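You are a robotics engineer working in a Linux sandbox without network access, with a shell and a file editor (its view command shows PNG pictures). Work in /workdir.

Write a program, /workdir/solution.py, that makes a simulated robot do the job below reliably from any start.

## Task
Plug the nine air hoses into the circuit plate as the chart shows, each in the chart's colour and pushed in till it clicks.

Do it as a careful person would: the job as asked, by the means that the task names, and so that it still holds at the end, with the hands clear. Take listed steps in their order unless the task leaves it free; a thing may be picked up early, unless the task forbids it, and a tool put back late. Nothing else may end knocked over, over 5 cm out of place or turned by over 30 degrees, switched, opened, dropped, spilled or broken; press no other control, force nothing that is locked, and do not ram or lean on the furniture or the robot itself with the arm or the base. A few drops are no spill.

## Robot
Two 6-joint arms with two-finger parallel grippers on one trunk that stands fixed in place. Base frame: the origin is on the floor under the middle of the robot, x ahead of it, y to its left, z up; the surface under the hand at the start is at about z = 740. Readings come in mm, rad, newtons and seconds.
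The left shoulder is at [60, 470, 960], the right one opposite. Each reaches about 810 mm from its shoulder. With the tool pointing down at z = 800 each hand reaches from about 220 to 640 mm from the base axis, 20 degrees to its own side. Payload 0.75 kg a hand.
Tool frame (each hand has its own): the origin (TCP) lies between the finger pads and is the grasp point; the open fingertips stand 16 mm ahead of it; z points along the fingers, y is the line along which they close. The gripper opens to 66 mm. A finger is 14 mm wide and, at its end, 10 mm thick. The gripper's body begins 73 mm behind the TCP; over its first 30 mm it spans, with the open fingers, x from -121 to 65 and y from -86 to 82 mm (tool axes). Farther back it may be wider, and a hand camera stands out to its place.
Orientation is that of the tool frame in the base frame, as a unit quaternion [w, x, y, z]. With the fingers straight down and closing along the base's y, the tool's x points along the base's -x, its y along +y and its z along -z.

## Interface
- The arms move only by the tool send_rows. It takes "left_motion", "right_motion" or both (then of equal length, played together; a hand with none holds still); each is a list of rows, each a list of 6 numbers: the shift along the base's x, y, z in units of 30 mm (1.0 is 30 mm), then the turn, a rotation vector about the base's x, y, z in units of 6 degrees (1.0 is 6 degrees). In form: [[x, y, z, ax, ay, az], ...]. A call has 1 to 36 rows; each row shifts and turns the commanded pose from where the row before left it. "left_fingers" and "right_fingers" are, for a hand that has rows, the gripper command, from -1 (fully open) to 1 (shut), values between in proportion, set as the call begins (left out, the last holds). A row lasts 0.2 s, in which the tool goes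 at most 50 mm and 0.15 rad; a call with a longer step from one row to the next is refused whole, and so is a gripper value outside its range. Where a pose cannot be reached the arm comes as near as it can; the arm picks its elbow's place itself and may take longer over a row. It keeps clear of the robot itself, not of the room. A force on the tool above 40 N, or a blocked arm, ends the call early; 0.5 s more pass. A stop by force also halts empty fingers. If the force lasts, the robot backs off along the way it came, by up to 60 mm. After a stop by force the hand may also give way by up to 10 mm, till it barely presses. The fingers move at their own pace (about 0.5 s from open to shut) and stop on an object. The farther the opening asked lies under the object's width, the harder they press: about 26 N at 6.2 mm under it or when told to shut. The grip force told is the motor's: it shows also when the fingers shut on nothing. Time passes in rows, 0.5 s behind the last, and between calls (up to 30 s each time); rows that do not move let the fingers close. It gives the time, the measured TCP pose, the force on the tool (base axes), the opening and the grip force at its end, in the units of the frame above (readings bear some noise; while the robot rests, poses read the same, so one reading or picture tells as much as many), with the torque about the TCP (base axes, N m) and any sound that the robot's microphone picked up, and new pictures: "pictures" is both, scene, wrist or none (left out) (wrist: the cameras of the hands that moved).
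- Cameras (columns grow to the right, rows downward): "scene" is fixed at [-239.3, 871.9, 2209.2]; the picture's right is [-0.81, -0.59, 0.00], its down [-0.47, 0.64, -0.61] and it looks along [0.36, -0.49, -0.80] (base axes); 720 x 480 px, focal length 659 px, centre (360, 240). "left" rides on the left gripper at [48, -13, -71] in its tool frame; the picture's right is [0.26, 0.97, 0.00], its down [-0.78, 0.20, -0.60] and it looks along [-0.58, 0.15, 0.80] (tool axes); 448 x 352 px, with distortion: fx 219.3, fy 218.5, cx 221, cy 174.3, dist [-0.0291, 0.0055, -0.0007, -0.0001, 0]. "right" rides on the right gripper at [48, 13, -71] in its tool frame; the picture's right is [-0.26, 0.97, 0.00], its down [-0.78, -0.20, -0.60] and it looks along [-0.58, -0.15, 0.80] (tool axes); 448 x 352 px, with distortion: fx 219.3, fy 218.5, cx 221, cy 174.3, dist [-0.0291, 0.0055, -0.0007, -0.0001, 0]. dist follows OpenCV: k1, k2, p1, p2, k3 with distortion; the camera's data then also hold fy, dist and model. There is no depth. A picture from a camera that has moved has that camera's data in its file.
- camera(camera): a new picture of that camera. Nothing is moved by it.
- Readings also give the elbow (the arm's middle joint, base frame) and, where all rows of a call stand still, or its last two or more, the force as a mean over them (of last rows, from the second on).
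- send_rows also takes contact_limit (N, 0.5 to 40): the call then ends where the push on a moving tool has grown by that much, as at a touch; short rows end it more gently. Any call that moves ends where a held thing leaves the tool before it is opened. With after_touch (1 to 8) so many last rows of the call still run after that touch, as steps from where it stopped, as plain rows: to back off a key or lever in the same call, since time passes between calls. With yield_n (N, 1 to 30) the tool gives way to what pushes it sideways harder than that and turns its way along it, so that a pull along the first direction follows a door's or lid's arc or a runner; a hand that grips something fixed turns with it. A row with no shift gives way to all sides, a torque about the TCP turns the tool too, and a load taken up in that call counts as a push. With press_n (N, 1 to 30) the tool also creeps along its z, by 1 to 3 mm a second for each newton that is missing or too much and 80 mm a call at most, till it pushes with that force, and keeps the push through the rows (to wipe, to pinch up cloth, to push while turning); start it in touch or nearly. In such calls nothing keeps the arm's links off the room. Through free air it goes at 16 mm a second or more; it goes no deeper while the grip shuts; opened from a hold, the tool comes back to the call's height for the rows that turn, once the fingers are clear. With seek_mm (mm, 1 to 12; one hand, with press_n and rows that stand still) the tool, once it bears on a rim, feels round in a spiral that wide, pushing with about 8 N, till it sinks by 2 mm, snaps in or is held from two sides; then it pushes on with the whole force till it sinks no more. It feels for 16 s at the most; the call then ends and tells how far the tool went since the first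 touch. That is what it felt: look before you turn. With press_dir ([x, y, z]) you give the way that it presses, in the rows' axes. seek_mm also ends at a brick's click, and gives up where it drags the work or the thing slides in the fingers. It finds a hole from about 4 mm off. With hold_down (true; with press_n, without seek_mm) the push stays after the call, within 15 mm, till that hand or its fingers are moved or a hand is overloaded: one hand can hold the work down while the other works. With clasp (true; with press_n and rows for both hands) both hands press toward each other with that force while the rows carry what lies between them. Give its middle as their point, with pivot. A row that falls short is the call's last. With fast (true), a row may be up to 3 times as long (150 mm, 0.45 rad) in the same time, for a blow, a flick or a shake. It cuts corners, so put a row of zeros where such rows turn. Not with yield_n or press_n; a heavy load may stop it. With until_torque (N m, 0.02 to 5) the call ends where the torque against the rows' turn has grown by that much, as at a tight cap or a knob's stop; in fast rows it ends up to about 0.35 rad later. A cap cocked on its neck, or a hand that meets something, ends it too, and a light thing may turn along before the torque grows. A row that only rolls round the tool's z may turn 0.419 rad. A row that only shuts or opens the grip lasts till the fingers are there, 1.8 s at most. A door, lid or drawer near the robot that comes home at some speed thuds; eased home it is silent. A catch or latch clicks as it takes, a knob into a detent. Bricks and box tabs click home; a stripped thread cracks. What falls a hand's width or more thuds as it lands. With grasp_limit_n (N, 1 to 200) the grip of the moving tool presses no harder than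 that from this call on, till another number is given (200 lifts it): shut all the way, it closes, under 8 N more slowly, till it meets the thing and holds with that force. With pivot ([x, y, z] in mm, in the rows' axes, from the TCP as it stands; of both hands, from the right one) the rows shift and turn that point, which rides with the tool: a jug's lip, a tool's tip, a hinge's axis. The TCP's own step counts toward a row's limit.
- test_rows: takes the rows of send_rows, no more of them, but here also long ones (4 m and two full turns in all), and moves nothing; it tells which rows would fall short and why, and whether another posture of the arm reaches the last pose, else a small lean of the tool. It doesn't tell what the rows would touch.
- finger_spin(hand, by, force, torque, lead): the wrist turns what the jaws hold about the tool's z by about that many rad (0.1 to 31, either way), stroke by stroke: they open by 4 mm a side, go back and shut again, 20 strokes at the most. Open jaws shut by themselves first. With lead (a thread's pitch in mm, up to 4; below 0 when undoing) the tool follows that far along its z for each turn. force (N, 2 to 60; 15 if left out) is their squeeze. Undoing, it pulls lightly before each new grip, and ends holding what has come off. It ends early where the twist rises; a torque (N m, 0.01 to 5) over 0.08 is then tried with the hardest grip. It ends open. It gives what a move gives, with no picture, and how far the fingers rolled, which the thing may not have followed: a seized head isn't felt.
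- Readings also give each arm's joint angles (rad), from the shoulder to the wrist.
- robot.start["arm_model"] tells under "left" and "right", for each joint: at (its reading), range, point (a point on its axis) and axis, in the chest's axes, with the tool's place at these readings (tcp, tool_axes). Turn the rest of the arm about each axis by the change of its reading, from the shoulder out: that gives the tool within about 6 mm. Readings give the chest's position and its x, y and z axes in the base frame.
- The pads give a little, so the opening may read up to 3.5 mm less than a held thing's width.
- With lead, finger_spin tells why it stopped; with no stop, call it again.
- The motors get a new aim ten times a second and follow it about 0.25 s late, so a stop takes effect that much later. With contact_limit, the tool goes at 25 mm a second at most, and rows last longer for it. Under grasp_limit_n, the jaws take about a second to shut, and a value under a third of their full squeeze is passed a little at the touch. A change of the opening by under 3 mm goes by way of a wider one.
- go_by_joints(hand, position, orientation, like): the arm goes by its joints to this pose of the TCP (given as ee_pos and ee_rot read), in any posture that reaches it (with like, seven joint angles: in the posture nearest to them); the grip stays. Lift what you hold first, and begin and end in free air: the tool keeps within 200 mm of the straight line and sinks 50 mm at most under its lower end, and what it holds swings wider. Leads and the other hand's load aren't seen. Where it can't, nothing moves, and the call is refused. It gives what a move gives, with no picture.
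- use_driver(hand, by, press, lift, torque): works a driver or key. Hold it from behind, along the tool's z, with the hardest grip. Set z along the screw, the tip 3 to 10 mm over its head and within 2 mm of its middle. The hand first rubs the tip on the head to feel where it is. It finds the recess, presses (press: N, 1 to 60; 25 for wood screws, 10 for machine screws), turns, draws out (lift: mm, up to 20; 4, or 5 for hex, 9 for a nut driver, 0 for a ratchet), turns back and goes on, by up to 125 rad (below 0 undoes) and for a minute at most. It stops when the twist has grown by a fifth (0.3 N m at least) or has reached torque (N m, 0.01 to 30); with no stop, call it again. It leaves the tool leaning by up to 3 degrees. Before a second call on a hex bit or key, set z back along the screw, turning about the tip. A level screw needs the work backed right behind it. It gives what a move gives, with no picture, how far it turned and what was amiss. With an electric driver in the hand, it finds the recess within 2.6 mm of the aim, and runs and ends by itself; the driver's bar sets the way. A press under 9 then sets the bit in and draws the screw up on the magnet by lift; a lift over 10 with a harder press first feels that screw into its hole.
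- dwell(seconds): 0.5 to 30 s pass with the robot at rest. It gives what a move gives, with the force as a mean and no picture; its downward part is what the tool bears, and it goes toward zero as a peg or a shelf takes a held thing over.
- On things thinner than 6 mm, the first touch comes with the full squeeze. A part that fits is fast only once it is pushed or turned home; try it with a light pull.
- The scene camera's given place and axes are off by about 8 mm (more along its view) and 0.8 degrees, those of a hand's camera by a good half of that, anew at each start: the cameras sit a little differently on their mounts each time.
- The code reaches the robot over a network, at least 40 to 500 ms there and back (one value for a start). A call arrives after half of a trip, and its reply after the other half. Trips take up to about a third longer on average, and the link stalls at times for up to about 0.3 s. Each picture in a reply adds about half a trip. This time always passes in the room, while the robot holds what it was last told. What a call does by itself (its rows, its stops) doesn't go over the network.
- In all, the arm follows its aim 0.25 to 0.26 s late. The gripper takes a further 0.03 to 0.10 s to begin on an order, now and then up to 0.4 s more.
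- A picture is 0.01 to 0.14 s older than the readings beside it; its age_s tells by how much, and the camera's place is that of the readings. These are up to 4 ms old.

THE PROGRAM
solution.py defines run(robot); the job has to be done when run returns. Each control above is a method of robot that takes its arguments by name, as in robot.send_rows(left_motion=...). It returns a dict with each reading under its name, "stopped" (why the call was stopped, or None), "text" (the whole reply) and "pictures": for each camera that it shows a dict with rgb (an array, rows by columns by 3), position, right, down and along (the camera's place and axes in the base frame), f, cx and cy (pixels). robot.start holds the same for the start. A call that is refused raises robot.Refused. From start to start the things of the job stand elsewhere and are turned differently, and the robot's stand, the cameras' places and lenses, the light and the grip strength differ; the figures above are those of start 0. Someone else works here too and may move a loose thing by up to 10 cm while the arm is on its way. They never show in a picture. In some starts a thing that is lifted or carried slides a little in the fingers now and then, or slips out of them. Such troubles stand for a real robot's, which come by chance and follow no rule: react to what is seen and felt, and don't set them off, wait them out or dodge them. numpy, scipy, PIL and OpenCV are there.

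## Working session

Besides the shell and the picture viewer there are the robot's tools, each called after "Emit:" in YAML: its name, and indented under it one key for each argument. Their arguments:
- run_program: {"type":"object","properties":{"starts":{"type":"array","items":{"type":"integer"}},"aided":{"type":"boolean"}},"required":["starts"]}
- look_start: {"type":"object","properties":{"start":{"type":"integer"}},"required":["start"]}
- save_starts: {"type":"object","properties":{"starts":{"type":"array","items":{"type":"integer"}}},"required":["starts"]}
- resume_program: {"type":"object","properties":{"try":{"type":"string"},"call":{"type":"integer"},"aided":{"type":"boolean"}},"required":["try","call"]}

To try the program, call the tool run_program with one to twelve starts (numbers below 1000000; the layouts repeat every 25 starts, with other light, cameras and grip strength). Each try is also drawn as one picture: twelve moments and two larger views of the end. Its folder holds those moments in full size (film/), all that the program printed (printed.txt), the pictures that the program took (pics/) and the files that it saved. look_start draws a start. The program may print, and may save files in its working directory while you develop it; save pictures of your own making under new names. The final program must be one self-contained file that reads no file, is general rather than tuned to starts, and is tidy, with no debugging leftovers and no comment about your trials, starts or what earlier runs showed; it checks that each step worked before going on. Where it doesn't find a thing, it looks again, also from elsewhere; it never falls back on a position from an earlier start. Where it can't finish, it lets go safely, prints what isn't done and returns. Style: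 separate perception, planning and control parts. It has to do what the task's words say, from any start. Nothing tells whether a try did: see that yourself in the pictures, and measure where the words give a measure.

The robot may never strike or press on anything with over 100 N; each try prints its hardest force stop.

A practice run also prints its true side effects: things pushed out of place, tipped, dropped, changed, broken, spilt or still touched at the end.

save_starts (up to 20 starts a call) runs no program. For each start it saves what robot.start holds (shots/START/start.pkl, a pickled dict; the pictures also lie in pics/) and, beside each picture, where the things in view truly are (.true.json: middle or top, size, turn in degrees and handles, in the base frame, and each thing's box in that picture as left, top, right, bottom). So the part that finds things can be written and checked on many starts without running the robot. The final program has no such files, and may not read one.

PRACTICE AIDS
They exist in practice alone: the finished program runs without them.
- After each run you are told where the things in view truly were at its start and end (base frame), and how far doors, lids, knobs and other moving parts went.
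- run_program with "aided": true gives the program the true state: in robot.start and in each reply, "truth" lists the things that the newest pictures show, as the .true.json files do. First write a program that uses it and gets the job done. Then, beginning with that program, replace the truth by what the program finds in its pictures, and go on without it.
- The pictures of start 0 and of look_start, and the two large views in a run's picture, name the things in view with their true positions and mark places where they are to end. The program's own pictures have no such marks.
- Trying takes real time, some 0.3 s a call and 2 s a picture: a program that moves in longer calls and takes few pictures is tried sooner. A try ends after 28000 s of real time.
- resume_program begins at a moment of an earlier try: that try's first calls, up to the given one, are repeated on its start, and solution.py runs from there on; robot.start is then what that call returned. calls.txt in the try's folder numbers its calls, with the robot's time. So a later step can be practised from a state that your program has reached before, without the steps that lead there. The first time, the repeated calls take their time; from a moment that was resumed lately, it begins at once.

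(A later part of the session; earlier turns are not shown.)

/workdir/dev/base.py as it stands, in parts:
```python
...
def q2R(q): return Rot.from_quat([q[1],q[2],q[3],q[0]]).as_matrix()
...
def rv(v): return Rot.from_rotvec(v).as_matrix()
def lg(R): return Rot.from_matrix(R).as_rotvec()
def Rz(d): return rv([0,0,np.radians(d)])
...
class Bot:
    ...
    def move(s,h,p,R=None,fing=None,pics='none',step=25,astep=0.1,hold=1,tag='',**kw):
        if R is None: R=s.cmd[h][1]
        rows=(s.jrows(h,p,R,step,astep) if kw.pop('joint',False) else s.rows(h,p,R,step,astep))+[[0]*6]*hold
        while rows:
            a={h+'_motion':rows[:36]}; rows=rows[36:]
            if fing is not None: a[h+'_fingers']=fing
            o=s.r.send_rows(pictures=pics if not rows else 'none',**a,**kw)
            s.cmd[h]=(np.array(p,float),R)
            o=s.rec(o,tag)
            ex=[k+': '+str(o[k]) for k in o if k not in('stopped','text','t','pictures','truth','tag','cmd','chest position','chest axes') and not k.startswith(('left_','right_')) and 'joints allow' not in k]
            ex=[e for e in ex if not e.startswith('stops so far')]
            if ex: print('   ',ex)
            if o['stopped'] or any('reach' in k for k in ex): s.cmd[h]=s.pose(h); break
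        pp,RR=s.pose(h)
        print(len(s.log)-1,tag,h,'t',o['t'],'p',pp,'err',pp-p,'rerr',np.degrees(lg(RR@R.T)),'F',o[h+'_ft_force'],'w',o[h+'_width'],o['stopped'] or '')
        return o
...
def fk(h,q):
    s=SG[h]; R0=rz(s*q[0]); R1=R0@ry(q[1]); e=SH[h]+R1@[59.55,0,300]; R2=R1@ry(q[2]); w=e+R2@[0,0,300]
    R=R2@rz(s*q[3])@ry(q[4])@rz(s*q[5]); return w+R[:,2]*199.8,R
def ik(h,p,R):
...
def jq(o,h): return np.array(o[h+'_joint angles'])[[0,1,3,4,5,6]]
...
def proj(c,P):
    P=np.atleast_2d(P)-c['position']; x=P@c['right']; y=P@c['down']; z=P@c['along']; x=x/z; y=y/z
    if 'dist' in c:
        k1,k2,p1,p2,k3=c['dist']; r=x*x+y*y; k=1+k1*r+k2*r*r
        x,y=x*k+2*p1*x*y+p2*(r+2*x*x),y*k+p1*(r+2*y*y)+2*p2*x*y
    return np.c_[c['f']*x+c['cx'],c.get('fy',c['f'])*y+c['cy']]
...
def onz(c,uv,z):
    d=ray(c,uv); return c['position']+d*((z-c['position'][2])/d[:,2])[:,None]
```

View /workdir/v/m.png

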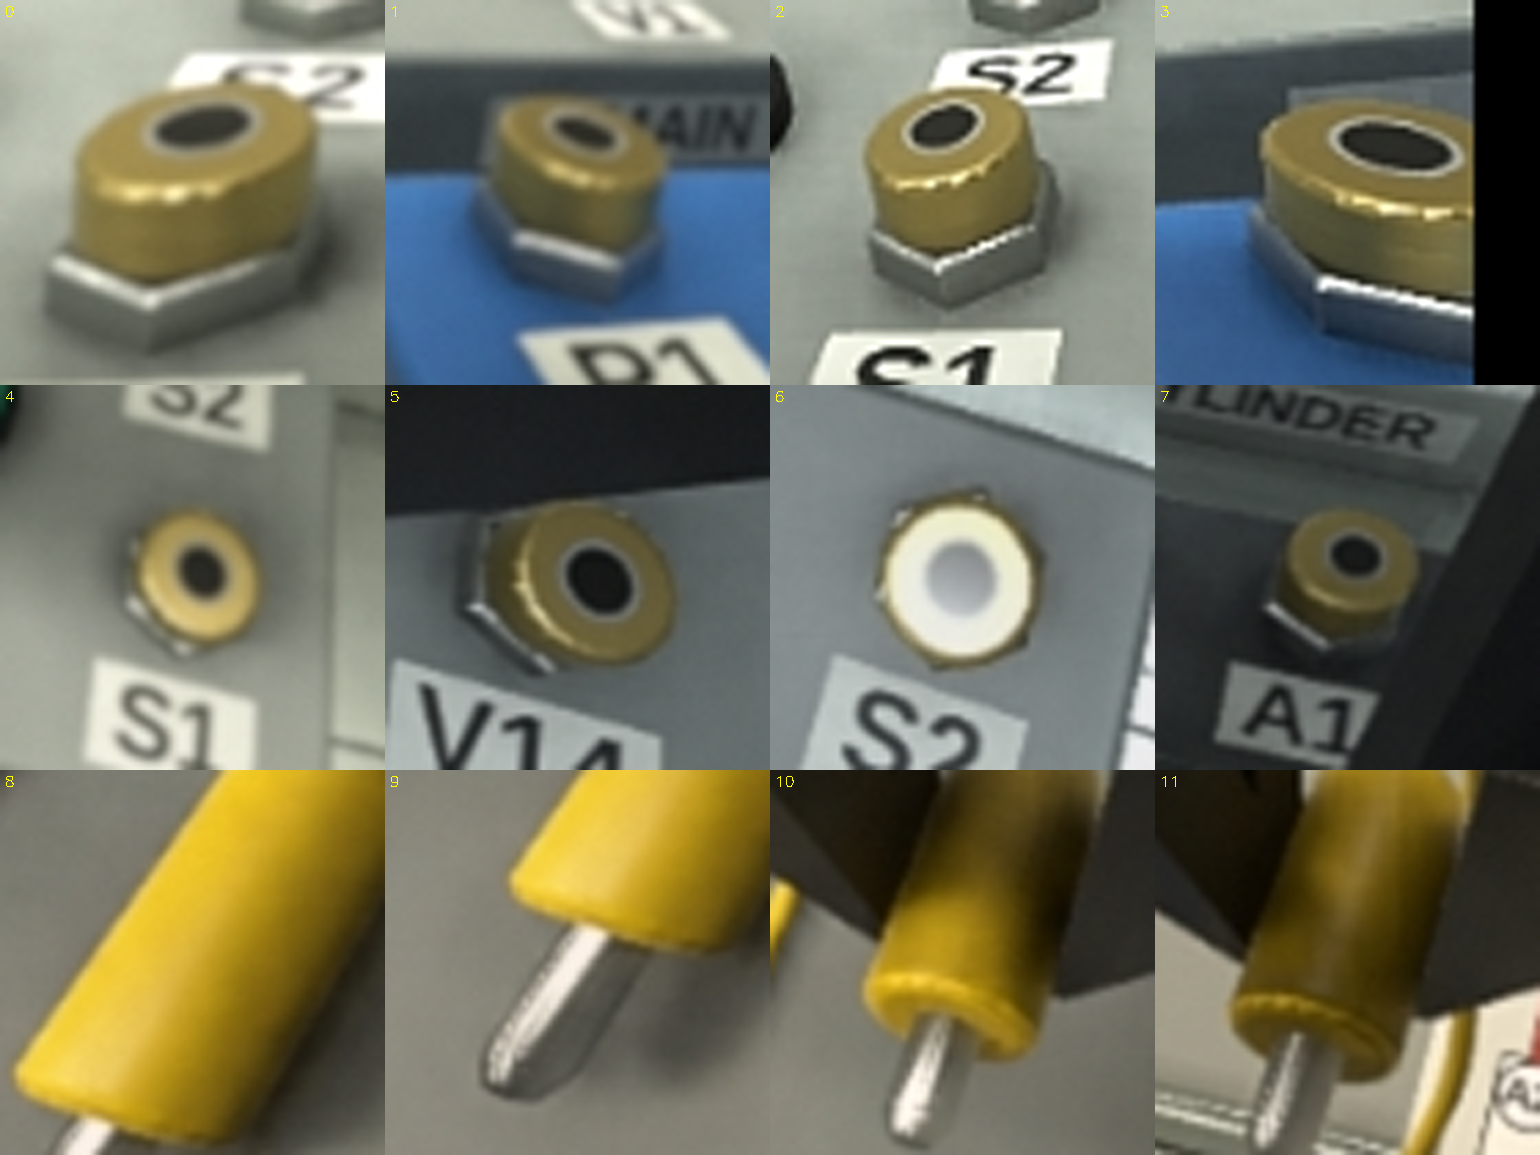

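```bash
cd /workdir; python3 - <<'EOF'
exec(open('dev/base.py').read())
def rect(c,z=790,s=2):
    Y,X=np.meshgrid(np.arange(160,-280,-1/s),np.arange(620,220,-1/s))
    uv=proj(c,np.c_[X.ravel(),Y.ravel(),np.full(X.size,z)]).reshape(*X.shape,2).astype(np.float32)
    im=cv2.remap(c['rgb'][...,::-1],uv,None,cv2.INTER_CUBIC)
    for x in range(250,620,50): cv2.line(im,(0,(620-x)*s),(8,(620-x)*s),(0,255,255)); cv2.putText(im,str(x),(10,(620-x)*s+4),0,.4,(0,255,255))
    for y in range(-250,160,50): cv2.line(im,((160-y)*s,0),((160-y)*s,8),(0,255,255)); cv2.putText(im,str(y),((160-y)*s-12,20),0,.4,(0,255,255))
    return im
a=[rect(pickle.load(open(f'shots/{s}/start.pkl','rb'))['pictures']['scene']) for s in (10,16)]
cv2.imwrite('v/m.png',np.hstack(a))
EOF
```

```text
(no output)
```

View /workdir/v/m.png

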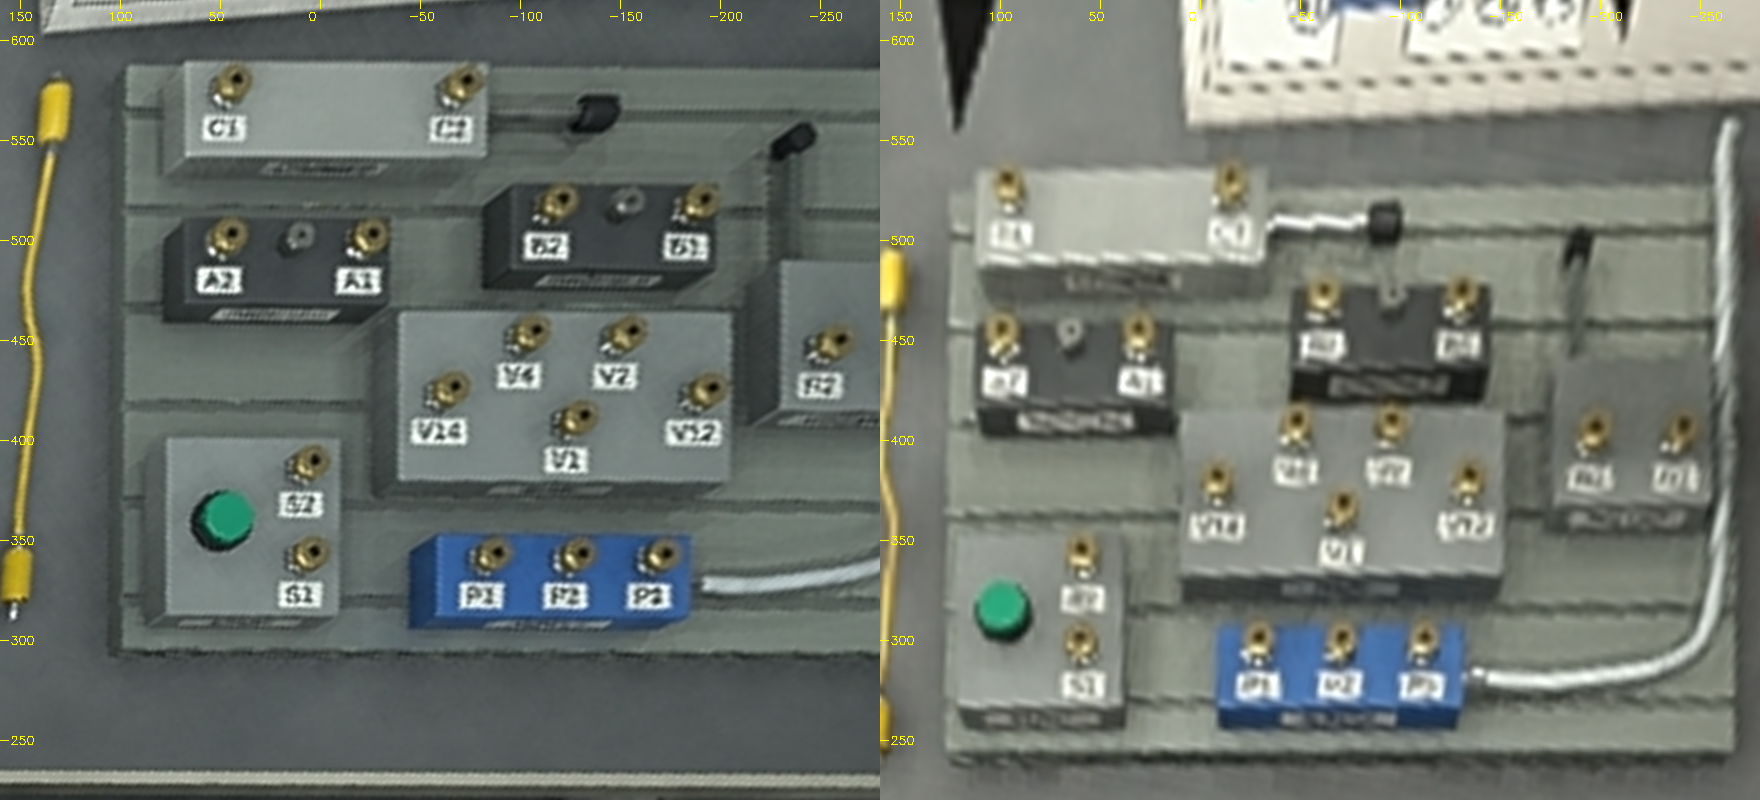

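```bash
cd /workdir; cat > dev/ba.py <<'EOF'
exec(open('/workdir/dev/base.py').read())
from scipy.optimize import least_squares
PORTS=dict(V1=(0,0),V14=(14,64),V12=(14,-64),V4=(42,24),V2=(42,-24),P1=(-69,42),P2=(-69,0),P3=(-69,-42),S1=(-68,132),S2=(-23,132),A2=(90,174),A1=(90,104),C1=(167,172),C2=(167,57),B2=(107,10),B1=(107,-61),R2=(36,-128),R1=(36,-172))
NAMES=list(PORTS); LAY=np.array([PORTS[n]+(0,) for n in NAMES],float)
def balance(rgb):
    f=rgb.astype(np.float32); s=f[::4,::4].reshape(-1,3); l=s.mean(1); s=s[(l>45)&(s.max(1)<245)]
    r=s/s.mean(1,keepdims=True); g=np.median(r,0); r=r[np.abs(r-g).max(1)<.12]; g=np.median(r,0)
    return f/g
ANG=np.linspace(0,2*np.pi,24,endpoint=False); CIRC=np.c_[np.cos(ANG),np.sin(ANG),0*ANG]
def draw(polys,c0,h,S=4):
    m=np.zeros(((2*h+1)*S,)*2,np.uint8)
    for poly,v in polys:
        cv2.fillConvexPoly(m,np.round(((cv2.convexHull(poly.astype(np.float32))[:,0]-c0+h+.5)*S-.5)*16).astype(np.int32),v,cv2.LINE_8,4)
    return cv2.resize(m.astype(np.float32)/255,(2*h+1,)*2,interpolation=cv2.INTER_AREA)
def peak(s):
    s=np.nan_to_num(s,posinf=0,neginf=0); y,x=np.unravel_index(s.argmax(),s.shape); d=[0,0]
    if 0<x<s.shape[1]-1: d[0]=.5*(s[y,x-1]-s[y,x+1])/(s[y,x-1]-2*s[y,x]+s[y,x+1]-1e-9)
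    if 0<y<s.shape[0]-1: d[1]=.5*(s[y-1,x]-s[y+1,x])/(s[y-1,x]-2*s[y,x]+s[y+1,x]-1e-9)
    return np.array([x+d[0],y+d[1]]),s[y,x]
def ncc(F,T,W,c,r):
    h=T.shape[0]//2; n=2*(h+r)+1
    win=cv2.getRectSubPix(F,(n,n),(float(c[0]),float(c[1])))
    W=W/W.sum(); T0=T-(T*W).sum(); T0=T0/np.sqrt((T0*T0*W).sum())
    cc=lambda a,k: cv2.matchTemplate(a,k.astype(np.float32),cv2.TM_CCORR)
    m=cc(win,W); v=cc(win*win,W)-m*m; cov=cc(win,T0*W)
    return cov,np.sqrt(np.maximum(v,1e-6))
def find_port(F,c,P,r):
    if (P-c['position'])@c['along']<40: return None
    c0=proj(c,P)[0]; top=proj(c,P+8*CIRC); bot=proj(c,P+8*CIRC-[0,0,6.5]); allp=np.vstack([top,bot])
    if not(4<c0[0]<443 and 4<c0[1]<347): return None
    h=int(np.abs(allp-c0).max()*1.3+3)
    if h>60: return None
    T=cv2.GaussianBlur(draw([(allp,200),(top,255),(proj(c,P+3.9*CIRC+[0,0,.3]),0)],c0,h),(0,0),.8)
    W=draw([(np.vstack([proj(c,P+10.5*CIRC+[0,0,1.5]),proj(c,P+10.5*CIRC-[0,0,8])]),255)],c0,h)
    cov,sd=ncc(F['y'],T,W,c0,r); xy,s=peak(cov/np.sqrt(sd**2+3**2)); uv=c0+xy-r
    T=cv2.GaussianBlur(draw([(top,255),(proj(c,P+3.2*CIRC+[0,0,.3]),0)],c0,h),(0,0),.8)
    W=draw([(proj(c,P+6*CIRC),255)],c0,h)
    cov,sd=ncc(F['l'],T,W,uv,2); xy,s2=peak(cov/np.sqrt(sd**2+3**2)); uv2=uv+xy-2
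    return uv,s,uv2,s2
def feats(c):
    f=balance(c['rgb']); return dict(y=np.ascontiguousarray(np.clip((f[...,0]+f[...,1])/2-f[...,2],0,None)),l=np.ascontiguousarray(f[...,:2].mean(2)))
def moved(c,tcp,x):
    R=rv(x[:3]); d=dict(c); d['position']=tcp+R@(c['position']-tcp)+x[3:6]
    for k in('right','down','along'): d[k]=R@c[k]
    return d
def blobs(F):
    m=(F['y']>np.maximum(14,.2*F['l'])).astype(np.uint8); m=cv2.morphologyEx(m,cv2.MORPH_CLOSE,np.ones((3,3)))
    n,lab,st,ce=cv2.connectedComponentsWithStats(m)
    return [(ce[i],st[i,4]) for i in range(1,n) if st[i,4]>15]
def views(path):
    L=pickle.load(open(path,'rb')); V=[]
    for i,o in enumerate(L):
        for h in('left','right'):
            if h in o.get('pictures',{}):
                c=o['pictures'][h]; V.append(dict(i=i,h=h,c=c,tcp=np.array(o[h+'_ee_pos']),R=q2R(o[h+'_ee_rot']),q=jq(o,h),F=feats(c),x=np.zeros(6)))
    return V
def coarse(v,PW,rng=8):
    B=blobs(v['F']); c=v['c']
    if len(B)<3: return 0
    U=np.array([b[0] for b in B]); best=(-1,None)
    for w in np.radians(np.stack(np.meshgrid(*[np.arange(-rng,rng+.1,1.6)]*3),-1).reshape(-1,3)):
        cc=moved(c,v['tcp'],np.r_[w,0,0,0]); z=(PW-cc['position'])@cc['along']; ok=z>50
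        if ok.sum()<2: continue
        uv=proj(cc,PW[ok]-[0,0,2]); d=np.linalg.norm(uv[:,None]-U[None],axis=2).min(1)*z[ok]/219
        s=np.exp(-d**2/50).sum()
        if s>best[0]: best=(s,w)
    if best[1] is not None: v['x']=np.r_[best[1],0,0,0]
    return best[0]
def observe(v,PW,r):
    c=moved(v['c'],v['tcp'],v['x']); obs=[]
    for k,P in enumerate(PW):
        d=np.linalg.norm(P-c['position'])
        if d>400 or (c['position'][2]-P[2])/d<.28: continue
        f=find_port(v['F'],c,P,int(r*219/d+2))
        if f and f[1]>.72 and f[3]>.6 and np.linalg.norm(f[0]-f[2])<1.8: obs.append((k,f[2],f[0]))
    v['obs']=obs
def solve(V,PW,free,sig=3):
    V=[v for v in V if len(v['obs'])>=3]; n=len(V)
    def res(x):
        P=PW+x[6*n:].reshape(-1,3); r=[x[6*n:]/free]
        for j,v in enumerate(V):
            xx=x[6*j:6*j+6]; c=moved(v['c'],v['tcp'],xx)
            r+=[(proj(c,P[[o[0] for o in v['obs']]])-[o[1] for o in v['obs']]).ravel()/.4,xx[:3]/.08,xx[3:]/sig]
        return np.concatenate(r)
    x0=np.r_[np.concatenate([v['x'] for v in V]),np.zeros(PW.size)]
    s=least_squares(res,x0,loss='soft_l1',f_scale=2,x_scale=np.r_[np.tile([.01]*3+[1]*3,n),np.ones(PW.size)],max_nfev=12)
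    for j,v in enumerate(V): v['x']=s.x[6*j:6*j+6]
    return PW+s.x[6*n:].reshape(-1,3),np.median(np.abs(s.fun))*.4
def plate(V):
    pts=[]
    for v in V:
        if v['c']['along'][2]<-.7:
            for uv,a in blobs(v['F']):
                P=onz(v['c'],uv,788)[0]; d=np.linalg.norm(P-v['c']['position'])
                if 100<a*(d/219)**2<450 and d<400: pts.append(P[:2])
    pts=np.array(pts); G=np.zeros((700,900),np.float32)
    for p in pts:
        if 100<p[0]<799 and -450<p[1]<449: G[int(p[0]-100),int(p[1]+450)]+=1
    G=np.sqrt(cv2.GaussianBlur(G,(0,0),7)); best=(0,)
    for a in range(-14,15,2):
        Q=(LAY@Rz(a).T).astype(int)
        S=sum(G[180+q[0]:380+q[0],300+q[1]:500+q[1]] for q in Q); i,j=np.unravel_index(S.argmax(),S.shape)
        if S.max()>best[0]: best=(S.max(),a,280+i,-150+j)
    return LAY@Rz(best[1]).T+[best[2],best[3],790]
if __name__=='__main__':
    import sys
    for s in sys.argv[1:]:
        V=views(f'/workdir/runs/006_start{s}/log.pkl'); PW=plate(V)
        for v in V: coarse(v,PW); observe(v,PW,7)
        PW,e=solve(V,PW,8)
        for v in V:
            if len(v['obs'])<4: coarse(v,PW)
            observe(v,PW,4)
        PW,e=solve(V,PW,30)
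        for v in V: observe(v,PW,3)
        PW,e=solve(V,PW,30)
        print(s,e,[len(v['obs']) for v in V],np.bincount([o[0] for v in V for o in v['obs']],minlength=18))
        for v in V: v.pop('F')
        pickle.dump((V,PW),open(f'/workdir/dev/ba{s}.pkl','wb'))
EOF
export OMP_NUM_THREADS=1 OPENBLAS_NUM_THREADS=1; time (python3 dev/ba.py 0 1 2 & python3 dev/ba.py 8 14 20; wait)
python3 - <<'EOF'
__name__='x'
exec(open('/workdir/dev/ba.py').read())
T=[]
for s in (0,1,2,8,14,20):
    V,PW=pickle.load(open(f'dev/ba{s}.pkl','rb'))
    a=LAY-LAY.mean(0); b=PW-PW.mean(0); R=Rot.align_vectors(a,b)[0].as_matrix(); Q=(PW-PW[0])@R.T; T.append(Q); print(s,PW[0],np.degrees(lg(R.T)))
for k,n in enumerate(NAMES): print(n.ljust(4),' | '.join('%6.1f %6.1f %4.1f'%tuple(t[k]) for t in T))
EOF
```

```text
8 0.053751407967119746 [0, 8, 1, 9, 3, 11, 12, 8, 8, 7, 4, 3, 5, 4, 1, 6, 1, 0, 0, 0, 12, 12, 13, 9, 1, 7, 3, 5, 4, 7, 8, 7, 2, 6, 10, 1, 0, 2] [17 14 11 14 12 14 15 11 26 22 10  7  3  3  6  5  5  5]
14 0.057645544457869846 [12, 12, 9, 12, 8, 14, 13, 10, 7, 1, 1, 1, 14, 4, 2, 10, 3, 0, 0, 0, 10, 15, 8, 12, 10, 10, 5, 6, 8, 8, 14, 9, 4, 11, 7, 0, 0, 2] [25 22 16 18 22 21 20 13 16 20 13 13  8  7  9 12  9  8]
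20 0.059955248280499855 [7, 7, 4, 10, 5, 11, 12, 10, 10, 6, 6, 3, 12, 5, 3, 9, 2, 0, 0, 0, 13, 14, 12, 9, 9, 8, 4, 3, 3, 5, 11, 7, 2, 9, 10, 1, 1, 2] [21 25 11 18 14 14  7 10 20 26 14 10  7  7 12 12  9  8]
0 0.04846738914073967 [11, 5, 8, 11, 7, 10, 12, 9, 8, 7, 6, 5, 16, 10, 5, 12, 4, 0, 0, 0, 8, 17, 10, 9, 11, 8, 7, 4, 5, 7, 11, 8, 5, 11, 7, 0, 0, 0] [24 29 15 26 23 13 10 10  9 15 10 22 14 10 13 13 10  8]
1 0.05609488392150297 [4, 10, 8, 12, 6, 10, 12, 8, 8, 6, 7, 5, 15, 9, 5, 13, 4, 0, 0, 0, 9, 16, 9, 10, 10, 6, 7, 4, 6, 8, 12, 9, 4, 10, 6, 0, 0, 2] [21 28 15 25 21 13 12  7 11 16 15 19 11  8 14 14 11  9]
2 0.05703282883969507 [8, 10, 5, 11, 6, 9, 12, 8, 7, 6, 8, 4, 16, 10, 5, 12, 4, 0, 0, 0, 9, 16, 9, 10, 10, 5, 5, 1, 1, 1, 11, 9, 4, 9, 8, 0, 0, 2] [20 26 13 24 21 12 10  8  9 17  9 20 11  7 14 13 10  7]
0 [361.94 -67.06 791.06] [ 0.63 -0.07 -0.14]
1 [356.67 -68.36 791.59] [-0.37  0.45  0.82]
2 [357.96 -73.55 792.56] [-2.04 -0.11  0.57]
8 [ 462.35 -120.99  789.52] [0.09 0.02 0.65]
14 [415.7  -67.55 794.07] [ 0.45 -0.11  0.62]
20 [ 408.64 -110.02  788.44] [1.07 0.2  0.63]
V1      0.0    0.0  0.0 |    0.0    0.0  0.0 |    0.0    0.0  0.0 |    0.0    0.0  0.0 |    0.0    0.0  0.0 |    0.0    0.0  0.0
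V14    14.5   64.6 -0.0 |   14.4   63.8 -0.1 |   14.2   62.8  0.0 |   14.5   64.3  0.0 |   14.7   64.5 -0.1 |   14.1   62.4 -0.1
V12    13.5  -64.7  0.0 |   13.6  -64.0 -0.2 |   13.4  -63.1 -0.1 |   13.4  -64.2  0.3 |   13.7  -64.6 -0.2 |   13.2  -62.6 -0.1
V4     42.5   24.0  0.0 |   42.1   23.6 -0.1 |   41.4   23.3  0.0 |   42.3   23.9  0.2 |   42.6   24.0 -0.1 |   41.1   23.2 -0.1
V2     42.1  -24.5 -0.0 |   41.7  -24.3 -0.0 |   41.2  -23.9 -0.1 |   41.8  -24.1  0.4 |   42.2  -24.4 -0.1 |   40.8  -23.8 -0.1
P1    -68.3   42.9 -0.0 |  -67.6   42.4 -0.1 |  -66.5   41.8  0.0 |  -68.0   42.5 -0.1 |  -68.3   42.8 -0.1 |  -66.0   41.6  0.1
P2    -68.6    0.4 -0.1 |  -67.8    0.5  0.0 |  -66.8    0.5 -0.1 |  -68.3    0.3 -0.1 |  -68.6    0.4 -0.1 |  -66.5    0.6  0.0
P3    -68.9  -42.0 -0.0 |  -68.1  -41.4 -0.1 |  -67.0  -40.8 -0.2 |  -68.6  -41.8 -0.1 |  -68.9  -41.9 -0.2 |  -66.6  -40.5 -0.2
S1    -67.8  135.0  0.1 |  -67.0  133.3  0.0 |  -65.9  131.3  0.1 |  -67.5  134.3 -0.1 |  -67.8  134.8 -0.1 |  -65.4  130.5  0.2
S2    -22.4  134.5  0.2 |  -22.1  133.0 -0.1 |  -21.7  130.9  0.1 |  -22.1  134.1 -0.1 |  -22.3  134.6 -0.1 |  -21.6  129.9  0.1
A2     91.1  176.3  0.1 |   90.4  174.4 -0.0 |   89.1  171.7 -0.2 |   91.4  176.1  0.2 |   91.7  176.6 -0.2 |   87.7  170.0 -0.0
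A1     90.6  105.5  0.1 |   89.8  104.3 -0.0 |   88.3  102.6  0.1 |   90.6  105.3  0.3 |   91.0  105.7 -0.1 |   87.3  101.8 -0.0
C1    168.0  173.7 -0.1 |  166.9  171.9 -0.4 |  164.1  169.2 -0.1 |  169.0  173.9 -0.4 |  168.9  174.3 -0.3 |  162.2  167.4 -0.2
C2    167.0   58.4  0.0 |  165.2   57.7  0.2 |  162.7   56.8  0.0 |  167.9   58.7 -0.3 |  167.5   58.5 -0.0 |  160.9   56.3  0.1
B2    108.1   10.4 -0.0 |  106.9   10.2  0.1 |  105.4   10.1 -0.0 |  107.8   10.6  0.4 |  108.2   10.5 -0.0 |  104.4    9.9 -0.1
B1    107.5  -60.3 -0.0 |  106.5  -59.7  0.0 |  104.8  -58.8  0.0 |  107.7  -59.9 -0.1 |  107.6  -60.0  0.1 |  103.5  -58.4  0.4
R2     37.2 -128.3  0.1 |   37.2 -127.2 -0.3 |   36.6 -125.3 -0.0 |   37.1 -127.5  0.1 |   37.3 -128.0 -0.1 |   36.1 -124.4  0.0
R1     36.8 -172.5  0.2 |   36.7 -171.0 -0.0 |   36.2 -168.4  0.1 |   37.1 -171.8 -0.4 |   37.2 -172.4 -0.4 |   35.9 -167.6 -0.1
real	3m33.873s
user	6m56.358s
sys	0m1.312s
```

```bash
cd /workdir; export OMP_NUM_THREADS=1 OPENBLAS_NUM_THREADS=1; cat > dev/err.py <<'EOF'
__name__='x'
exec(open('/workdir/dev/ba.py').read())
T=[]
for s in (0,1,2,8,14,20):
    V,PW=pickle.load(open(f'dev/ba{s}.pkl','rb'))
    a=LAY-LAY.mean(0); b=PW-PW.mean(0); R=Rot.align_vectors(a,b)[0].as_matrix(); Q=b@R.T; T.append(Q/np.linalg.norm(Q))
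Q=np.mean(T,0); Q-=Q[0]; Q=Q@Rz(-.37).T*0+Q@Rz(.36).T; Q*=128/np.linalg.norm(Q[1]-Q[2])
print({n:tuple(Q[k].round(1).tolist()) for k,n in enumerate(NAMES)})
EOF
python3 dev/err.py
```

```text
{'V1': (0.0, 0.0, 0.0), 'V14': (14.1, 64.0, -0.0), 'V12': (13.9, -64.0, -0.0), 'V4': (42.0, 24.0, -0.0), 'V2': (41.9, -24.0, 0.0), 'P1': (-68.0, 42.0, -0.0), 'P2': (-68.0, 0.0, -0.0), 'P3': (-68.0, -42.0, -0.1), 'S1': (-68.0, 133.2, 0.0), 'S2': (-23.0, 133.1, 0.0), 'A2': (89.4, 175.3, -0.0), 'A1': (89.2, 105.1, 0.0), 'C1': (166.0, 173.3, -0.2), 'C2': (165.4, 59.0, -0.0), 'B2': (107.1, 11.0, 0.1), 'B1': (107.0, -59.0, 0.1), 'R2': (37.8, -127.0, -0.0), 'R1': (37.9, -170.9, -0.1)}
```

```bash
cd /workdir; export OMP_NUM_THREADS=1 OPENBLAS_NUM_THREADS=1; python3 - <<'EOF'
s=open('dev/ba.py').read()
a=s.index('PORTS=dict'); b=s.index('\n',a)
s=s[:a]+"PORTS=dict(V1=(0,0),V14=(14,64),V12=(14,-64),V4=(42,24),V2=(42,-24),P1=(-68,42),P2=(-68,0),P3=(-68,-42),S1=(-68,133),S2=(-23,133),A2=(89,175),A1=(89,105),C1=(165,173),C2=(165,59),B2=(107,11),B1=(107,-59),R2=(38,-127),R1=(38,-171))"+s[b:]
open('dev/ba.py','w').write(s)
EOF
cat > dev/err.py <<'EOF'
__name__='x'
exec(open('/workdir/dev/ba.py').read())
D=[]
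for s in (0,1,2,8,14,20):
    V,PW=pickle.load(open(f'dev/ba{s}.pkl','rb'))
    org=(PW-LAY).mean(0); org[2]=790; P=LAY+org
    L=pickle.load(open(f'runs/006_start{s}/log.pkl','rb'))
    for v in V:
        if len(v.get('obs',[]))<5: continue
        f=lambda x:(proj(moved(v['c'],v['tcp'],x),P[[o[0] for o in v['obs']]])-[o[1] for o in v['obs']]).ravel()
        r=least_squares(f,v['x'],loss='soft_l1',f_scale=.3)
        sd=np.sqrt(np.diag(np.linalg.inv(r.jac.T@r.jac)))*.15
        if sd[:3].max()>.006: continue
        qc=ik(v['h'],*L[v['i']]['cmd'][v['h']])[0] if v['i'] else v['q']
        D.append(dict(s=s,h=v['h'],i=v['i'],q=v['q'],qc=qc,R=v['R'],tcp=v['tcp'],x=r.x,sd=sd,org=org))
        if s in(0,20): print(s,v['h'],v['i'],len(v['obs']),'%.2f'%np.sqrt(np.mean(r.fun**2)),'q',v['q'],'rot tool',np.degrees(v['R'].T@r.x[:3]).round(1),'base',np.degrees(r.x[:3]).round(1),'pos',r.x[3:].round(1),'tool',(v['R'].T@r.x[3:]).round(1))
pickle.dump(D,open('dev/D.pkl','wb'))
EOF
python3 dev/err.py
```

```text
0 left 0 11 0.07 q [0.96 0.52 1.14 0.   1.5  0.95] rot tool [ 0.4 -0.4 -2.8] base [-0.4 -0.4  2.8] pos [ 0.4 -1.4 -4.6] tool [-0.5 -1.5  4.6]
0 left 2 8 0.13 q [0.94 0.41 1.46 0.   1.29 0.94] rot tool [ 0.4 -0.4 -2.9] base [-0.4 -0.4  2.9] pos [ 0.8 -1.7 -4.6] tool [-0.8 -1.7  4.6]
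0 left 3 11 0.08 q [1.02 0.65 1.13 0.01 1.36 0.68] rot tool [ 0.3 -0.5 -2.8] base [-0.5 -0.4  2.8] pos [-0.1 -1.7 -5. ] tool [-0.5 -1.6  5. ]
0 left 4 7 0.17 q [0.88 0.68 1.07 0.01 1.39 0.87] rot tool [ 0.4 -0.4 -2.8] base [-0.4 -0.4  2.8] pos [ 0.7 -0.8 -4.8] tool [-0.7 -0.8  4.8]
0 left 5 10 0.07 q [ 0.98  0.72  1.1  -0.02  1.15  0.2 ] rot tool [-0.1 -0.7 -2.8] base [-0.8 -0.2  2.8] pos [-0.7 -2.1 -4.5] tool [-0.2 -1.9  4.6]
0 left 6 12 0.06 q [1.13 0.85 0.83 0.02 1.46 0.08] rot tool [-0.2 -0.6 -2.9] base [-0.4 -0.5  2.9] pos [-2.  -2.1 -5.8] tool [-0.8 -2.7  5.8]
0 left 7 9 0.05 q [ 1.22  0.75  1.15 -0.38  1.    1.03] rot tool [ 0.3 -0.4 -2.8] base [-1.5  0.1  2.4] pos [-0.6 -2.2 -4.3] tool [ 1.5 -2.3  4. ]
0 left 8 8 0.18 q [ 1.09  0.72  1.31 -0.16  0.64  0.31] rot tool [-0.1 -0.6 -2.8] base [-1.2  0.6  2.5] pos [-1.2 -2.8 -3.2] tool [ 0.3 -2.7  3.5]
0 left 9 7 0.09 q [ 1.17  0.71  1.49 -1.13  0.57  1.59] rot tool [ 0.4 -0.1 -2.8] base [-2.2  0.9  1.6] pos [-1.6 -2.3 -3.5] tool [ 2.8 -2.8  2. ]
0 left 10 6 0.04 q [ 1.26  0.58  1.73 -1.24  0.66  1.86] rot tool [ 0.4  0.1 -2.8] base [-2.2  0.9  1.6] pos [-1.4 -2.1 -4. ] tool [ 3.3 -2.5  2.3]
0 left 11 5 0.15 q [ 1.28  0.53  1.78 -1.05  0.89  1.99] rot tool [ 0.4  0.2 -2.9] base [-2.3  0.2  1.8] pos [-0.5 -1.6 -3.9] tool [ 3.1 -1.6  2.4]
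0 left 12 16 0.07 q [ 1.13  0.43  1.47 -0.09  0.93  0.29] rot tool [-0.1 -0.7 -2.8] base [-1.   0.2  2.7] pos [-1.4 -2.9 -4.2] tool [ 0.1 -2.9  4.4]
0 left 13 10 0.12 q [ 0.68  0.51  1.76  1.15  0.61 -1.71] rot tool [-0.9  0.1 -2.7] base [0.1 1.3 2.5] pos [-0.7 -0.2 -3. ] tool [ 2.1 -0.7  2.2]
0 left 14 5 0.08 q [ 0.78  0.49  1.88  1.32  0.65 -1.95] rot tool [-0.9  0.2 -2.7] base [0.5 1.3 2.5] pos [-1.1 -0.2 -3.9] tool [ 2.7 -1.   2.9]
0 left 15 12 0.06 q [ 0.87  0.43  1.52  0.02  1.23 -0.71] rot tool [-0.7 -0.4 -2.9] base [-0.3 -0.7  2.9] pos [-1.8 -1.7 -5.1] tool [-1.8 -1.6  5.2]
0 right 21 8 0.07 q [ 0.89  0.28  1.64 -0.01  1.23  0.88] rot tool [ 0.8 -0.3  1.7] base [-0.8 -0.4 -1.7] pos [ 2.9  2.4 -1. ] tool [-2.9  2.4  1. ]
0 right 22 17 0.14 q [ 0.99  0.52  1.36 -0.    1.26  0.64] rot tool [ 0.7 -0.1  1.7] base [-0.6 -0.4 -1.7] pos [ 3.   2.6 -1.3] tool [-3.7  1.5  1.3]
0 right 23 10 0.07 q [ 0.83  0.56  1.29 -0.01  1.29  0.83] rot tool [ 0.6 -0.4  1.7] base [-0.6 -0.4 -1.7] pos [ 2.3  2.1 -1.6] tool [-2.3  2.1  1.6]
0 right 24 9 0.08 q [ 0.94  0.6   1.33 -0.03  1.03  0.16] rot tool [0.5 0.1 1.6] base [-0.3 -0.1 -1.7] pos [ 2.4  2.6 -1.4] tool [-3.2  0.1  2.1]
0 right 25 11 0.10 q [1.09 0.67 1.16 0.01 1.31 0.04] rot tool [0.5 0.2 1.6] base [-0.5 -0.3 -1.6] pos [ 2.8  2.7 -1.8] tool [-3.7 -1.1  1.8]
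0 right 26 8 0.08 q [ 1.2   0.63  1.39 -0.43  0.89  1.07] rot tool [ 0.7 -0.4  1.4] base [ 0.1 -0.4 -1.6] pos [ 2.4  1.9 -1.6] tool [-2.   1.   2.6]
0 right 27 7 0.07 q [ 1.05  0.61  1.52 -0.17  0.52  0.31] rot tool [0.5 0.1 1.5] base [ 0.1  0.3 -1.5] pos [ 2.4  1.8 -2.2] tool [-1.5 -0.6  3.3]
0 right 29 5 0.07 q [ 1.24  0.5   1.89 -1.36  0.64  2.  ] rot tool [ 0.5 -0.7  1.3] base [ 0.8 -0.5 -1.2] pos [ 2.5  2.2 -1.1] tool [-1.2  1.2  3. ]
0 right 30 7 0.09 q [ 1.26  0.45  1.95 -1.12  0.85  2.06] rot tool [ 0.4 -0.9  1.4] base [ 0.7 -0.9 -1.3] pos [ 1.9  2.4 -0.5] tool [-1.1  2.4  1.7]
0 right 31 11 0.05 q [ 1.09  0.32  1.67 -0.09  0.84  0.27] rot tool [0.6 0.1 1.5] base [-0.1  0.  -1.6] pos [ 2.1  2.4 -1.4] tool [-2.6 -0.   2.4]
0 right 32 8 0.07 q [ 0.6   0.45  1.89  1.24  0.63 -1.88] rot tool [-0.2 -0.   1.5] base [ 0.1  1.2 -0.9] pos [ 1.6  2.7 -1.3] tool [-1.1 -1.4  2.9]
0 right 33 5 0.14 q [ 0.7   0.43  2.01  1.38  0.68 -2.09] rot tool [-0.2 -0.2  1.5] base [ 0.   1.2 -0.9] pos [ 1.6  2.5 -1.4] tool [-0.6 -1.8  2.7]
0 right 34 11 0.06 q [ 0.81  0.34  1.68  0.02  1.15 -0.77] rot tool [0.1 0.4 1.6] base [-0.5 -0.1 -1.6] pos [ 2.2  3.2 -0.8] tool [-3.2 -2.2  0.7]
0 right 35 7 0.03 q [0.69 0.52 1.42 0.27 1.54 0.64] rot tool [ 0.5 -0.1  1.8] base [-1.2 -0.1 -1.4] pos [ 3.6  2.1 -1.5] tool [-3.9  2.1 -0.2]
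20 left 0 7 0.07 q [0.95 0.48 1.03 0.   1.65 0.94] rot tool [0.9 0.  2.2] base [-0.9  0.1 -2.2] pos [-5.4  5.5  5.3] tool [ 5.5  5.6 -5.2]
20 left 3 10 0.06 q [1.03 0.64 1.15 0.01 1.35 0.68] rot tool [ 1.  -0.2  2.2] base [-1.1  0.1 -2.2] pos [-5.9  5.5  5.2] tool [ 7.4  3.2 -5.2]
20 left 4 5 0.04 q [0.87 0.67 1.09 0.01 1.38 0.87] rot tool [ 0.9 -0.   2.1] base [-0.9 -0.  -2.1] pos [-5.2  5.2  5.1] tool [ 5.2  5.2 -5.1]
20 left 5 11 0.07 q [ 0.97  0.72  1.1  -0.02  1.15  0.2 ] rot tool [ 0.8 -0.7  2. ] base [-0.8 -0.2 -2.1] pos [-7.3  7.   5.4] tool [ 9.  -0.3 -7.1]
20 left 6 12 0.10 q [1.13 0.85 0.83 0.01 1.47 0.08] rot tool [ 0.9 -0.8  2.2] base [-1.1  0.4 -2.2] pos [-7.3  6.4  5.8] tool [ 9.2 -3.2 -5.7]
20 left 7 10 0.10 q [ 1.22  0.75  1.15 -0.38  1.    1.03] rot tool [ 0.7 -0.1  1.8] base [ 0.1 -0.1 -1.9] pos [-8.6  5.9  4.6] tool [ 7.5  2.6 -8.3]
20 left 8 10 0.49 q [ 1.09  0.72  1.32 -0.15  0.62  0.31] rot tool [ 0.5 -0.7  1.7] base [-0.3 -0.7 -1.8] pos [-8.2  8.4  5.1] tool [  7.9  -1.  -10. ]
20 left 9 6 0.15 q [ 1.17  0.7   1.49 -1.12  0.58  1.59] rot tool [ 0.3 -0.1  1.5] base [ 0.8 -0.5 -1.2] pos [-9.6  7.6  2.8] tool [  6.1   2.8 -10.7]
20 left 10 6 0.25 q [ 1.26  0.58  1.72 -1.23  0.66  1.86] rot tool [0.3 0.  1.6] base [ 0.9 -0.3 -1.3] pos [-9.9  6.9  2.5] tool [  6.2   3.  -10.3]
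20 left 12 12 0.09 q [ 1.12  0.43  1.49 -0.09  0.92  0.29] rot tool [ 0.7 -0.7  1.8] base [-0.6 -0.4 -1.9] pos [-7.8  7.4  5.5] tool [ 8.4 -1.3 -8.6]
20 left 13 5 0.08 q [ 0.68  0.51  1.78  1.17  0.61 -1.73] rot tool [-0.5 -1.   2. ] base [-0.9 -1.8 -1.1] pos [-5.  12.7  3.7] tool [  6.6  -4.2 -11.8]
20 left 15 9 0.07 q [ 0.87  0.44  1.53  0.02  1.22 -0.7 ] rot tool [ 0.2 -1.2  2.1] base [-1.3  0.3 -2. ] pos [-6.6  7.3  4.9] tool [ 7.5 -6.8 -4.4]
20 right 21 13 0.05 q [0.89 0.29 1.62 0.   1.24 0.88] rot tool [ 3.1 -1.3  0.9] base [-3.1 -1.4 -0.8] pos [-1.9  4.7  4.4] tool [ 2.   4.6 -4.5]
20 right 22 14 0.10 q [0.99 0.52 1.37 0.   1.25 0.64] rot tool [ 3.  -0.4  0.9] base [-2.7 -1.4 -1. ] pos [-1.8  3.1  4.5] tool [ 0.6  3.5 -4.5]
20 right 23 12 0.09 q [ 0.82  0.56  1.28 -0.01  1.29  0.82] rot tool [ 3.1 -1.1  1. ] base [-3.1 -1.1 -1. ] pos [-3.3  5.3  4.6] tool [ 3.2  5.3 -4.7]
20 right 24 9 0.16 q [ 0.94  0.6   1.33 -0.02  1.04  0.16] rot tool [2.2 1.1 0.4] base [-2.2 -0.7 -0.8] pos [-3.7  1.5  2.9] tool [ 1.   3.6 -3.1]
20 right 25 9 0.10 q [1.1  0.69 1.14 0.01 1.31 0.04] rot tool [2.3 1.5 1.1] base [-2.4 -1.2 -1.1] pos [0.  1.  4.5] tool [-0.9  0.5 -4.5]
20 right 26 8 0.09 q [ 1.2   0.64  1.38 -0.41  0.9   1.06] rot tool [ 2.3 -1.3  0. ] base [-1.5 -1.9 -0.9] pos [-2.9  4.   3. ] tool [-0.   4.6 -3.4]
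20 right 30 5 0.08 q [ 1.26  0.45  1.95 -1.13  0.85  2.08] rot tool [-0.2 -3.6 -0.1] base [ 0.1 -3.6  0.3] pos [-1.6 10.   5.5] tool [-3.   9.9 -5.1]
20 right 31 11 0.07 q [ 1.09  0.32  1.67 -0.09  0.84  0.26] rot tool [1.8 1.  0. ] base [-1.9 -0.7 -0.6] pos [-2.6  0.5  1. ] tool [ 0.9  2.3 -1.4]
20 right 32 7 0.06 q [ 0.6   0.46  1.89  1.23  0.63 -1.87] rot tool [-3.4  0.3  0.1] base [-0.1  2.5  2.4] pos [-10.3   4.7  -2.8] tool [-0.6 10.6  4.9]
20 right 34 9 0.06 q [ 0.81  0.34  1.69  0.02  1.15 -0.77] rot tool [-0.3  2.7  0.7] base [-2.7  0.3 -0.6] pos [0.4 0.6 5.8] tool [-0.5 -0.2 -5.8]
20 right 35 10 0.06 q [0.69 0.53 1.41 0.27 1.54 0.64] rot tool [ 3.5 -0.5  1.9] base [-3.9 -0.5 -0.2] pos [-0.3  4.8  6.2] tool [ 2.9  4.7 -5.5]
```

```bash
cd /workdir; export OMP_NUM_THREADS=1 OPENBLAS_NUM_THREADS=1; cat > dev/err2.py <<'EOF'
exec(open('/workdir/dev/base.py').read())
from scipy.optimize import least_squares
D=pickle.load(open('dev/D.pkl','rb'))
def jac(h,q):
    p,R=fk(h,q); J=np.zeros((6,6))
    for j in range(6):
        e=np.zeros(6); e[j]=1e-5; p2,R2=fk(h,q+e); J[:3,j]=lg(R2@R.T)/1e-5; J[3:,j]=(p2-p)/1e-5
    return J
for d in D: d['J']=jac(d['h'],d['q'])
for s in (0,1,2,8,14,20):
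  E=[d for d in D if d['s']==s]
  for mode in ('joint','jointrot+pos','joint+tool'):
    def res(x,raw=False):
        r=[]
        for d in E:
            k=4+18*(d['h']=='right'); dq=x[k:k+6]; m=x[k+6:k+12]; dq2=x[k+12:k+18]
            e=d['J']@dq
            if mode=='jointrot+pos': e[3:]=(d['J']@dq2)[3:]
            e[:3]+=d['R']@m[:3]; e[3:]+=d['R']@m[3:]
            e[2]-=x[3]; e[3:]-=x[:3]+np.cross([0,0,x[3]],d['tcp']-d['org'])
            r.append((e-d['x'])/([.002]*3+[.5]*3))
        if raw: return np.array(r)*([.115]*3+[.5]*3)
        pr=[x[:3]/[30,30,5],x[3:4]/.1]
        for k in(4,22): pr+=[x[k:k+6]/.03,x[k+6:k+9]/.007,x[k+9:k+12]/(3 if mode!='joint+tool' else 15),x[k+12:k+18]/.03]
        return np.concatenate(r+pr)
    r=least_squares(res,np.zeros(40),x_scale='jac'); x=r.x
    print(s,mode,'rms',np.sqrt((res(x,True)**2).mean(0)),'plate',x[:3].round(1),np.degrees(x[3]).round(2))
    if mode!='joint+tool':
      for k in(4,22): print('     dq',np.degrees(x[k:k+6]).round(1),'mount',np.degrees(x[k+6:k+9]).round(1),x[k+9:k+12].round(1),np.degrees(x[k+12:k+18]).round(1) if mode!='joint' else '')
EOF
python3 dev/err2.py
```

```text
0 joint rms [0.07 0.07 0.05 0.25 0.34 0.28] plate [ 1.2 -5.   1.5] -0.33
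     dq [ 0.2  0.5 -0.6 -0.  -0.6  2.6] mount [-0.2  0.  -0.1] [-1.5 -1.3  2.3] 
     dq [-0.4  0.4 -0.3 -0.4  0.4  1.6] mount [ 0.2 -0.3  0.1] [-0.6 -0.3 -1.9] 
0 jointrot+pos rms [0.05 0.05 0.05 0.15 0.13 0.25] plate [ 0.1 -4.6  1.6] -0.3
     dq [ 0.1 -0.1 -0.1 -0.1 -0.6  2.5] mount [-0.1  0.1 -0.1] [-1.6 -1.3  2. ] [ 0.3  0.4 -0.4  0.1 -0.6  0. ]
     dq [-0.6  0.   0.  -0.5  0.4  1.5] mount [ 0.  -0.3  0.1] [-0.7 -0.2 -2. ] [-0.3  0.3 -0.2 -0.1  0.4  0. ]
0 joint+tool rms [0.07 0.07 0.05 0.25 0.34 0.28] plate [ 1.2 -5.   1.5] -0.33
1 joint rms [0.08 0.06 0.03 0.19 0.26 0.26] plate [ 0.2 -1.3  3.3] 0.04
     dq [-0.1 -0.3  0.2  0.5  1.2 -1.6] mount [-0.2  0.1  0.1] [-4.  -0.8  0.2] 
     dq [-0.1 -0.  -0.1  0.4  1.4 -0.5] mount [-0.1 -0.5 -0. ] [-0.2 -1.6  0.1] 
1 jointrot+pos rms [0.06 0.05 0.04 0.17 0.15 0.22] plate [ 0.4 -1.7  3. ] -0.02
     dq [ 0.  -0.  -0.   0.5  1.1 -1.6] mount [-0.3  0.1  0.1] [-3.9 -0.6  0.6] [-0.1 -0.3  0.1  0.3  1.1  0. ]
     dq [-0.2 -0.1 -0.1  0.4  1.5 -0.6] mount [-0.1 -0.4 -0. ] [-0.2 -1.6  0. ] [-0.1 -0.  -0.   0.5  1.4  0. ]
1 joint+tool rms [0.08 0.06 0.03 0.19 0.26 0.25] plate [ 0.2 -1.3  3.3] 0.04
2 joint rms [0.08 0.08 0.05 0.2  0.34 0.28] plate [-2.6  7.1  4. ] 0.21
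     dq [-0.3 -0.5  0.7  0.   1.7  0.2] mount [-0.1 -0.1 -0. ] [ 1.  -2.7 -9. ] 
     dq [-0.6 -0.4  0.1  3.2  1.2  0.5] mount [-0.3 -0.1  0. ] [-1.2 -2.3  2.6] 
2 jointrot+pos rms [0.07 0.08 0.05 0.22 0.25 0.22] plate [-1.7  6.4  3.3] 0.15
     dq [-0.1  0.1  0.1  0.1  1.7  0.2] mount [-0.1 -0.1 -0. ] [ 1.1 -2.7 -8.7] [-0.3 -0.3  0.4 -0.1  1.7  0. ]
     dq [-0.5 -0.2 -0.2  3.2  1.3  0.6] mount [-0.2 -0.1  0. ] [-1.1 -2.4  2.8] [-0.7 -0.4  0.2  2.9  1.   0. ]
2 joint+tool rms [0.08 0.08 0.05 0.2  0.35 0.28] plate [-2.6  7.1  4.1] 0.2
8 joint rms [0.07 0.1  0.04 0.42 0.28 0.46] plate [-0.4  5.3  3.6] 0.21
     dq [ 0.1  0.1  0.2 -2.2  0.7  0.9] mount [-0.6  0.1 -0.1] [-0.8 -0.9 -2.1] 
     dq [-0.1  0.1 -0.8  1.7 -0.4  0.8] mount [-0.1  0.2  0. ] [-1.8  1.3 -1.7] 
8 jointrot+pos rms [0.05 0.08 0.04 0.25 0.14 0.31] plate [-0.3  3.5  4.9] 0.25
     dq [-0.1  0.3  0.3 -2.2  0.5  0.9] mount [-0.5  0.  -0. ] [-0.8 -1.2 -2.1] [ 0.1  0.2 -0.2 -1.8  0.7 -0. ]
     dq [ 0.1 -0.3 -0.3  1.9 -0.4  0.9] mount [-0.   0.1  0. ] [-1.5  0.9 -1.9] [-0.1 -0.3 -0.4  1.4 -0.6  0. ]
8 joint+tool rms [0.07 0.1  0.04 0.42 0.28 0.46] plate [-0.4  5.2  3.7] 0.21
14 joint rms [0.08 0.08 0.07 0.5  0.42 0.5 ] plate [-3.1 -3.4  1.5] -0.23
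     dq [ 1.5  1.2 -1.  -4.5 -0.4 -1.8] mount [-0.1 -0.1  0.1] [ 1.8 -3.1  2.8] 
     dq [ 0.3  0.3 -0.4 -1.5 -0.1 -0.5] mount [-0.1 -0.2 -0. ] [ 3.2  1.9 -0.2] 
14 jointrot+pos rms [0.05 0.06 0.06 0.41 0.22 0.45] plate [-4.6 -3.4  2.4] -0.2
     dq [ 1.1  0.2  0.2 -4.6 -0.6 -2. ] mount [ 0.  -0.   0.1] [ 1.6 -3.1  2.7] [ 1.3  0.9 -0.7 -3.5 -0.6  0. ]
     dq [ 0.1 -0.  -0.  -1.6 -0.1 -0.6] mount [-0.2 -0.1 -0. ] [ 3.2  1.8 -0.1] [ 0.4  0.1 -0.1 -1.3 -0.2  0. ]
14 joint+tool rms [0.08 0.08 0.07 0.49 0.43 0.5 ] plate [-3.1 -3.4  1.4] -0.23
20 joint rms [0.07 0.08 0.06 0.36 0.46 0.38] plate [ -1.8 -15.7   1.1] -0.77
     dq [ 0.6  0.3 -0.7  0.7 -0.2 -2.3] mount [ 0.1 -0.2  0.1] [ 0.2 -2.7 -5.2] 
     dq [ 0.2  0.   0.4 -2.6  1.9  2.5] mount [-0.3 -0.8  0.1] [ 3.9  0.8 -8. ] 
20 jointrot+pos rms [0.04 0.06 0.06 0.23 0.25 0.31] plate [ -2.  -15.1   0.2] -0.74
     dq [ 0.6 -0.2 -0.2  0.7 -0.2 -2.3] mount [ 0.1 -0.3  0.1] [ 0.5 -2.3 -4.3] [ 0.7  0.1 -0.3  0.4 -0.4  0. ]
     dq [ 0.   0.2  0.2 -2.7  2.   2.4] mount [-0.4 -0.8  0.1] [ 3.7  1.  -7.1] [ 0.1 -0.   0.5 -2.2  1.7  0. ]
20 joint+tool rms [0.07 0.08 0.06 0.37 0.45 0.38] plate [ -1.8 -15.8   1.4] -0.77
```

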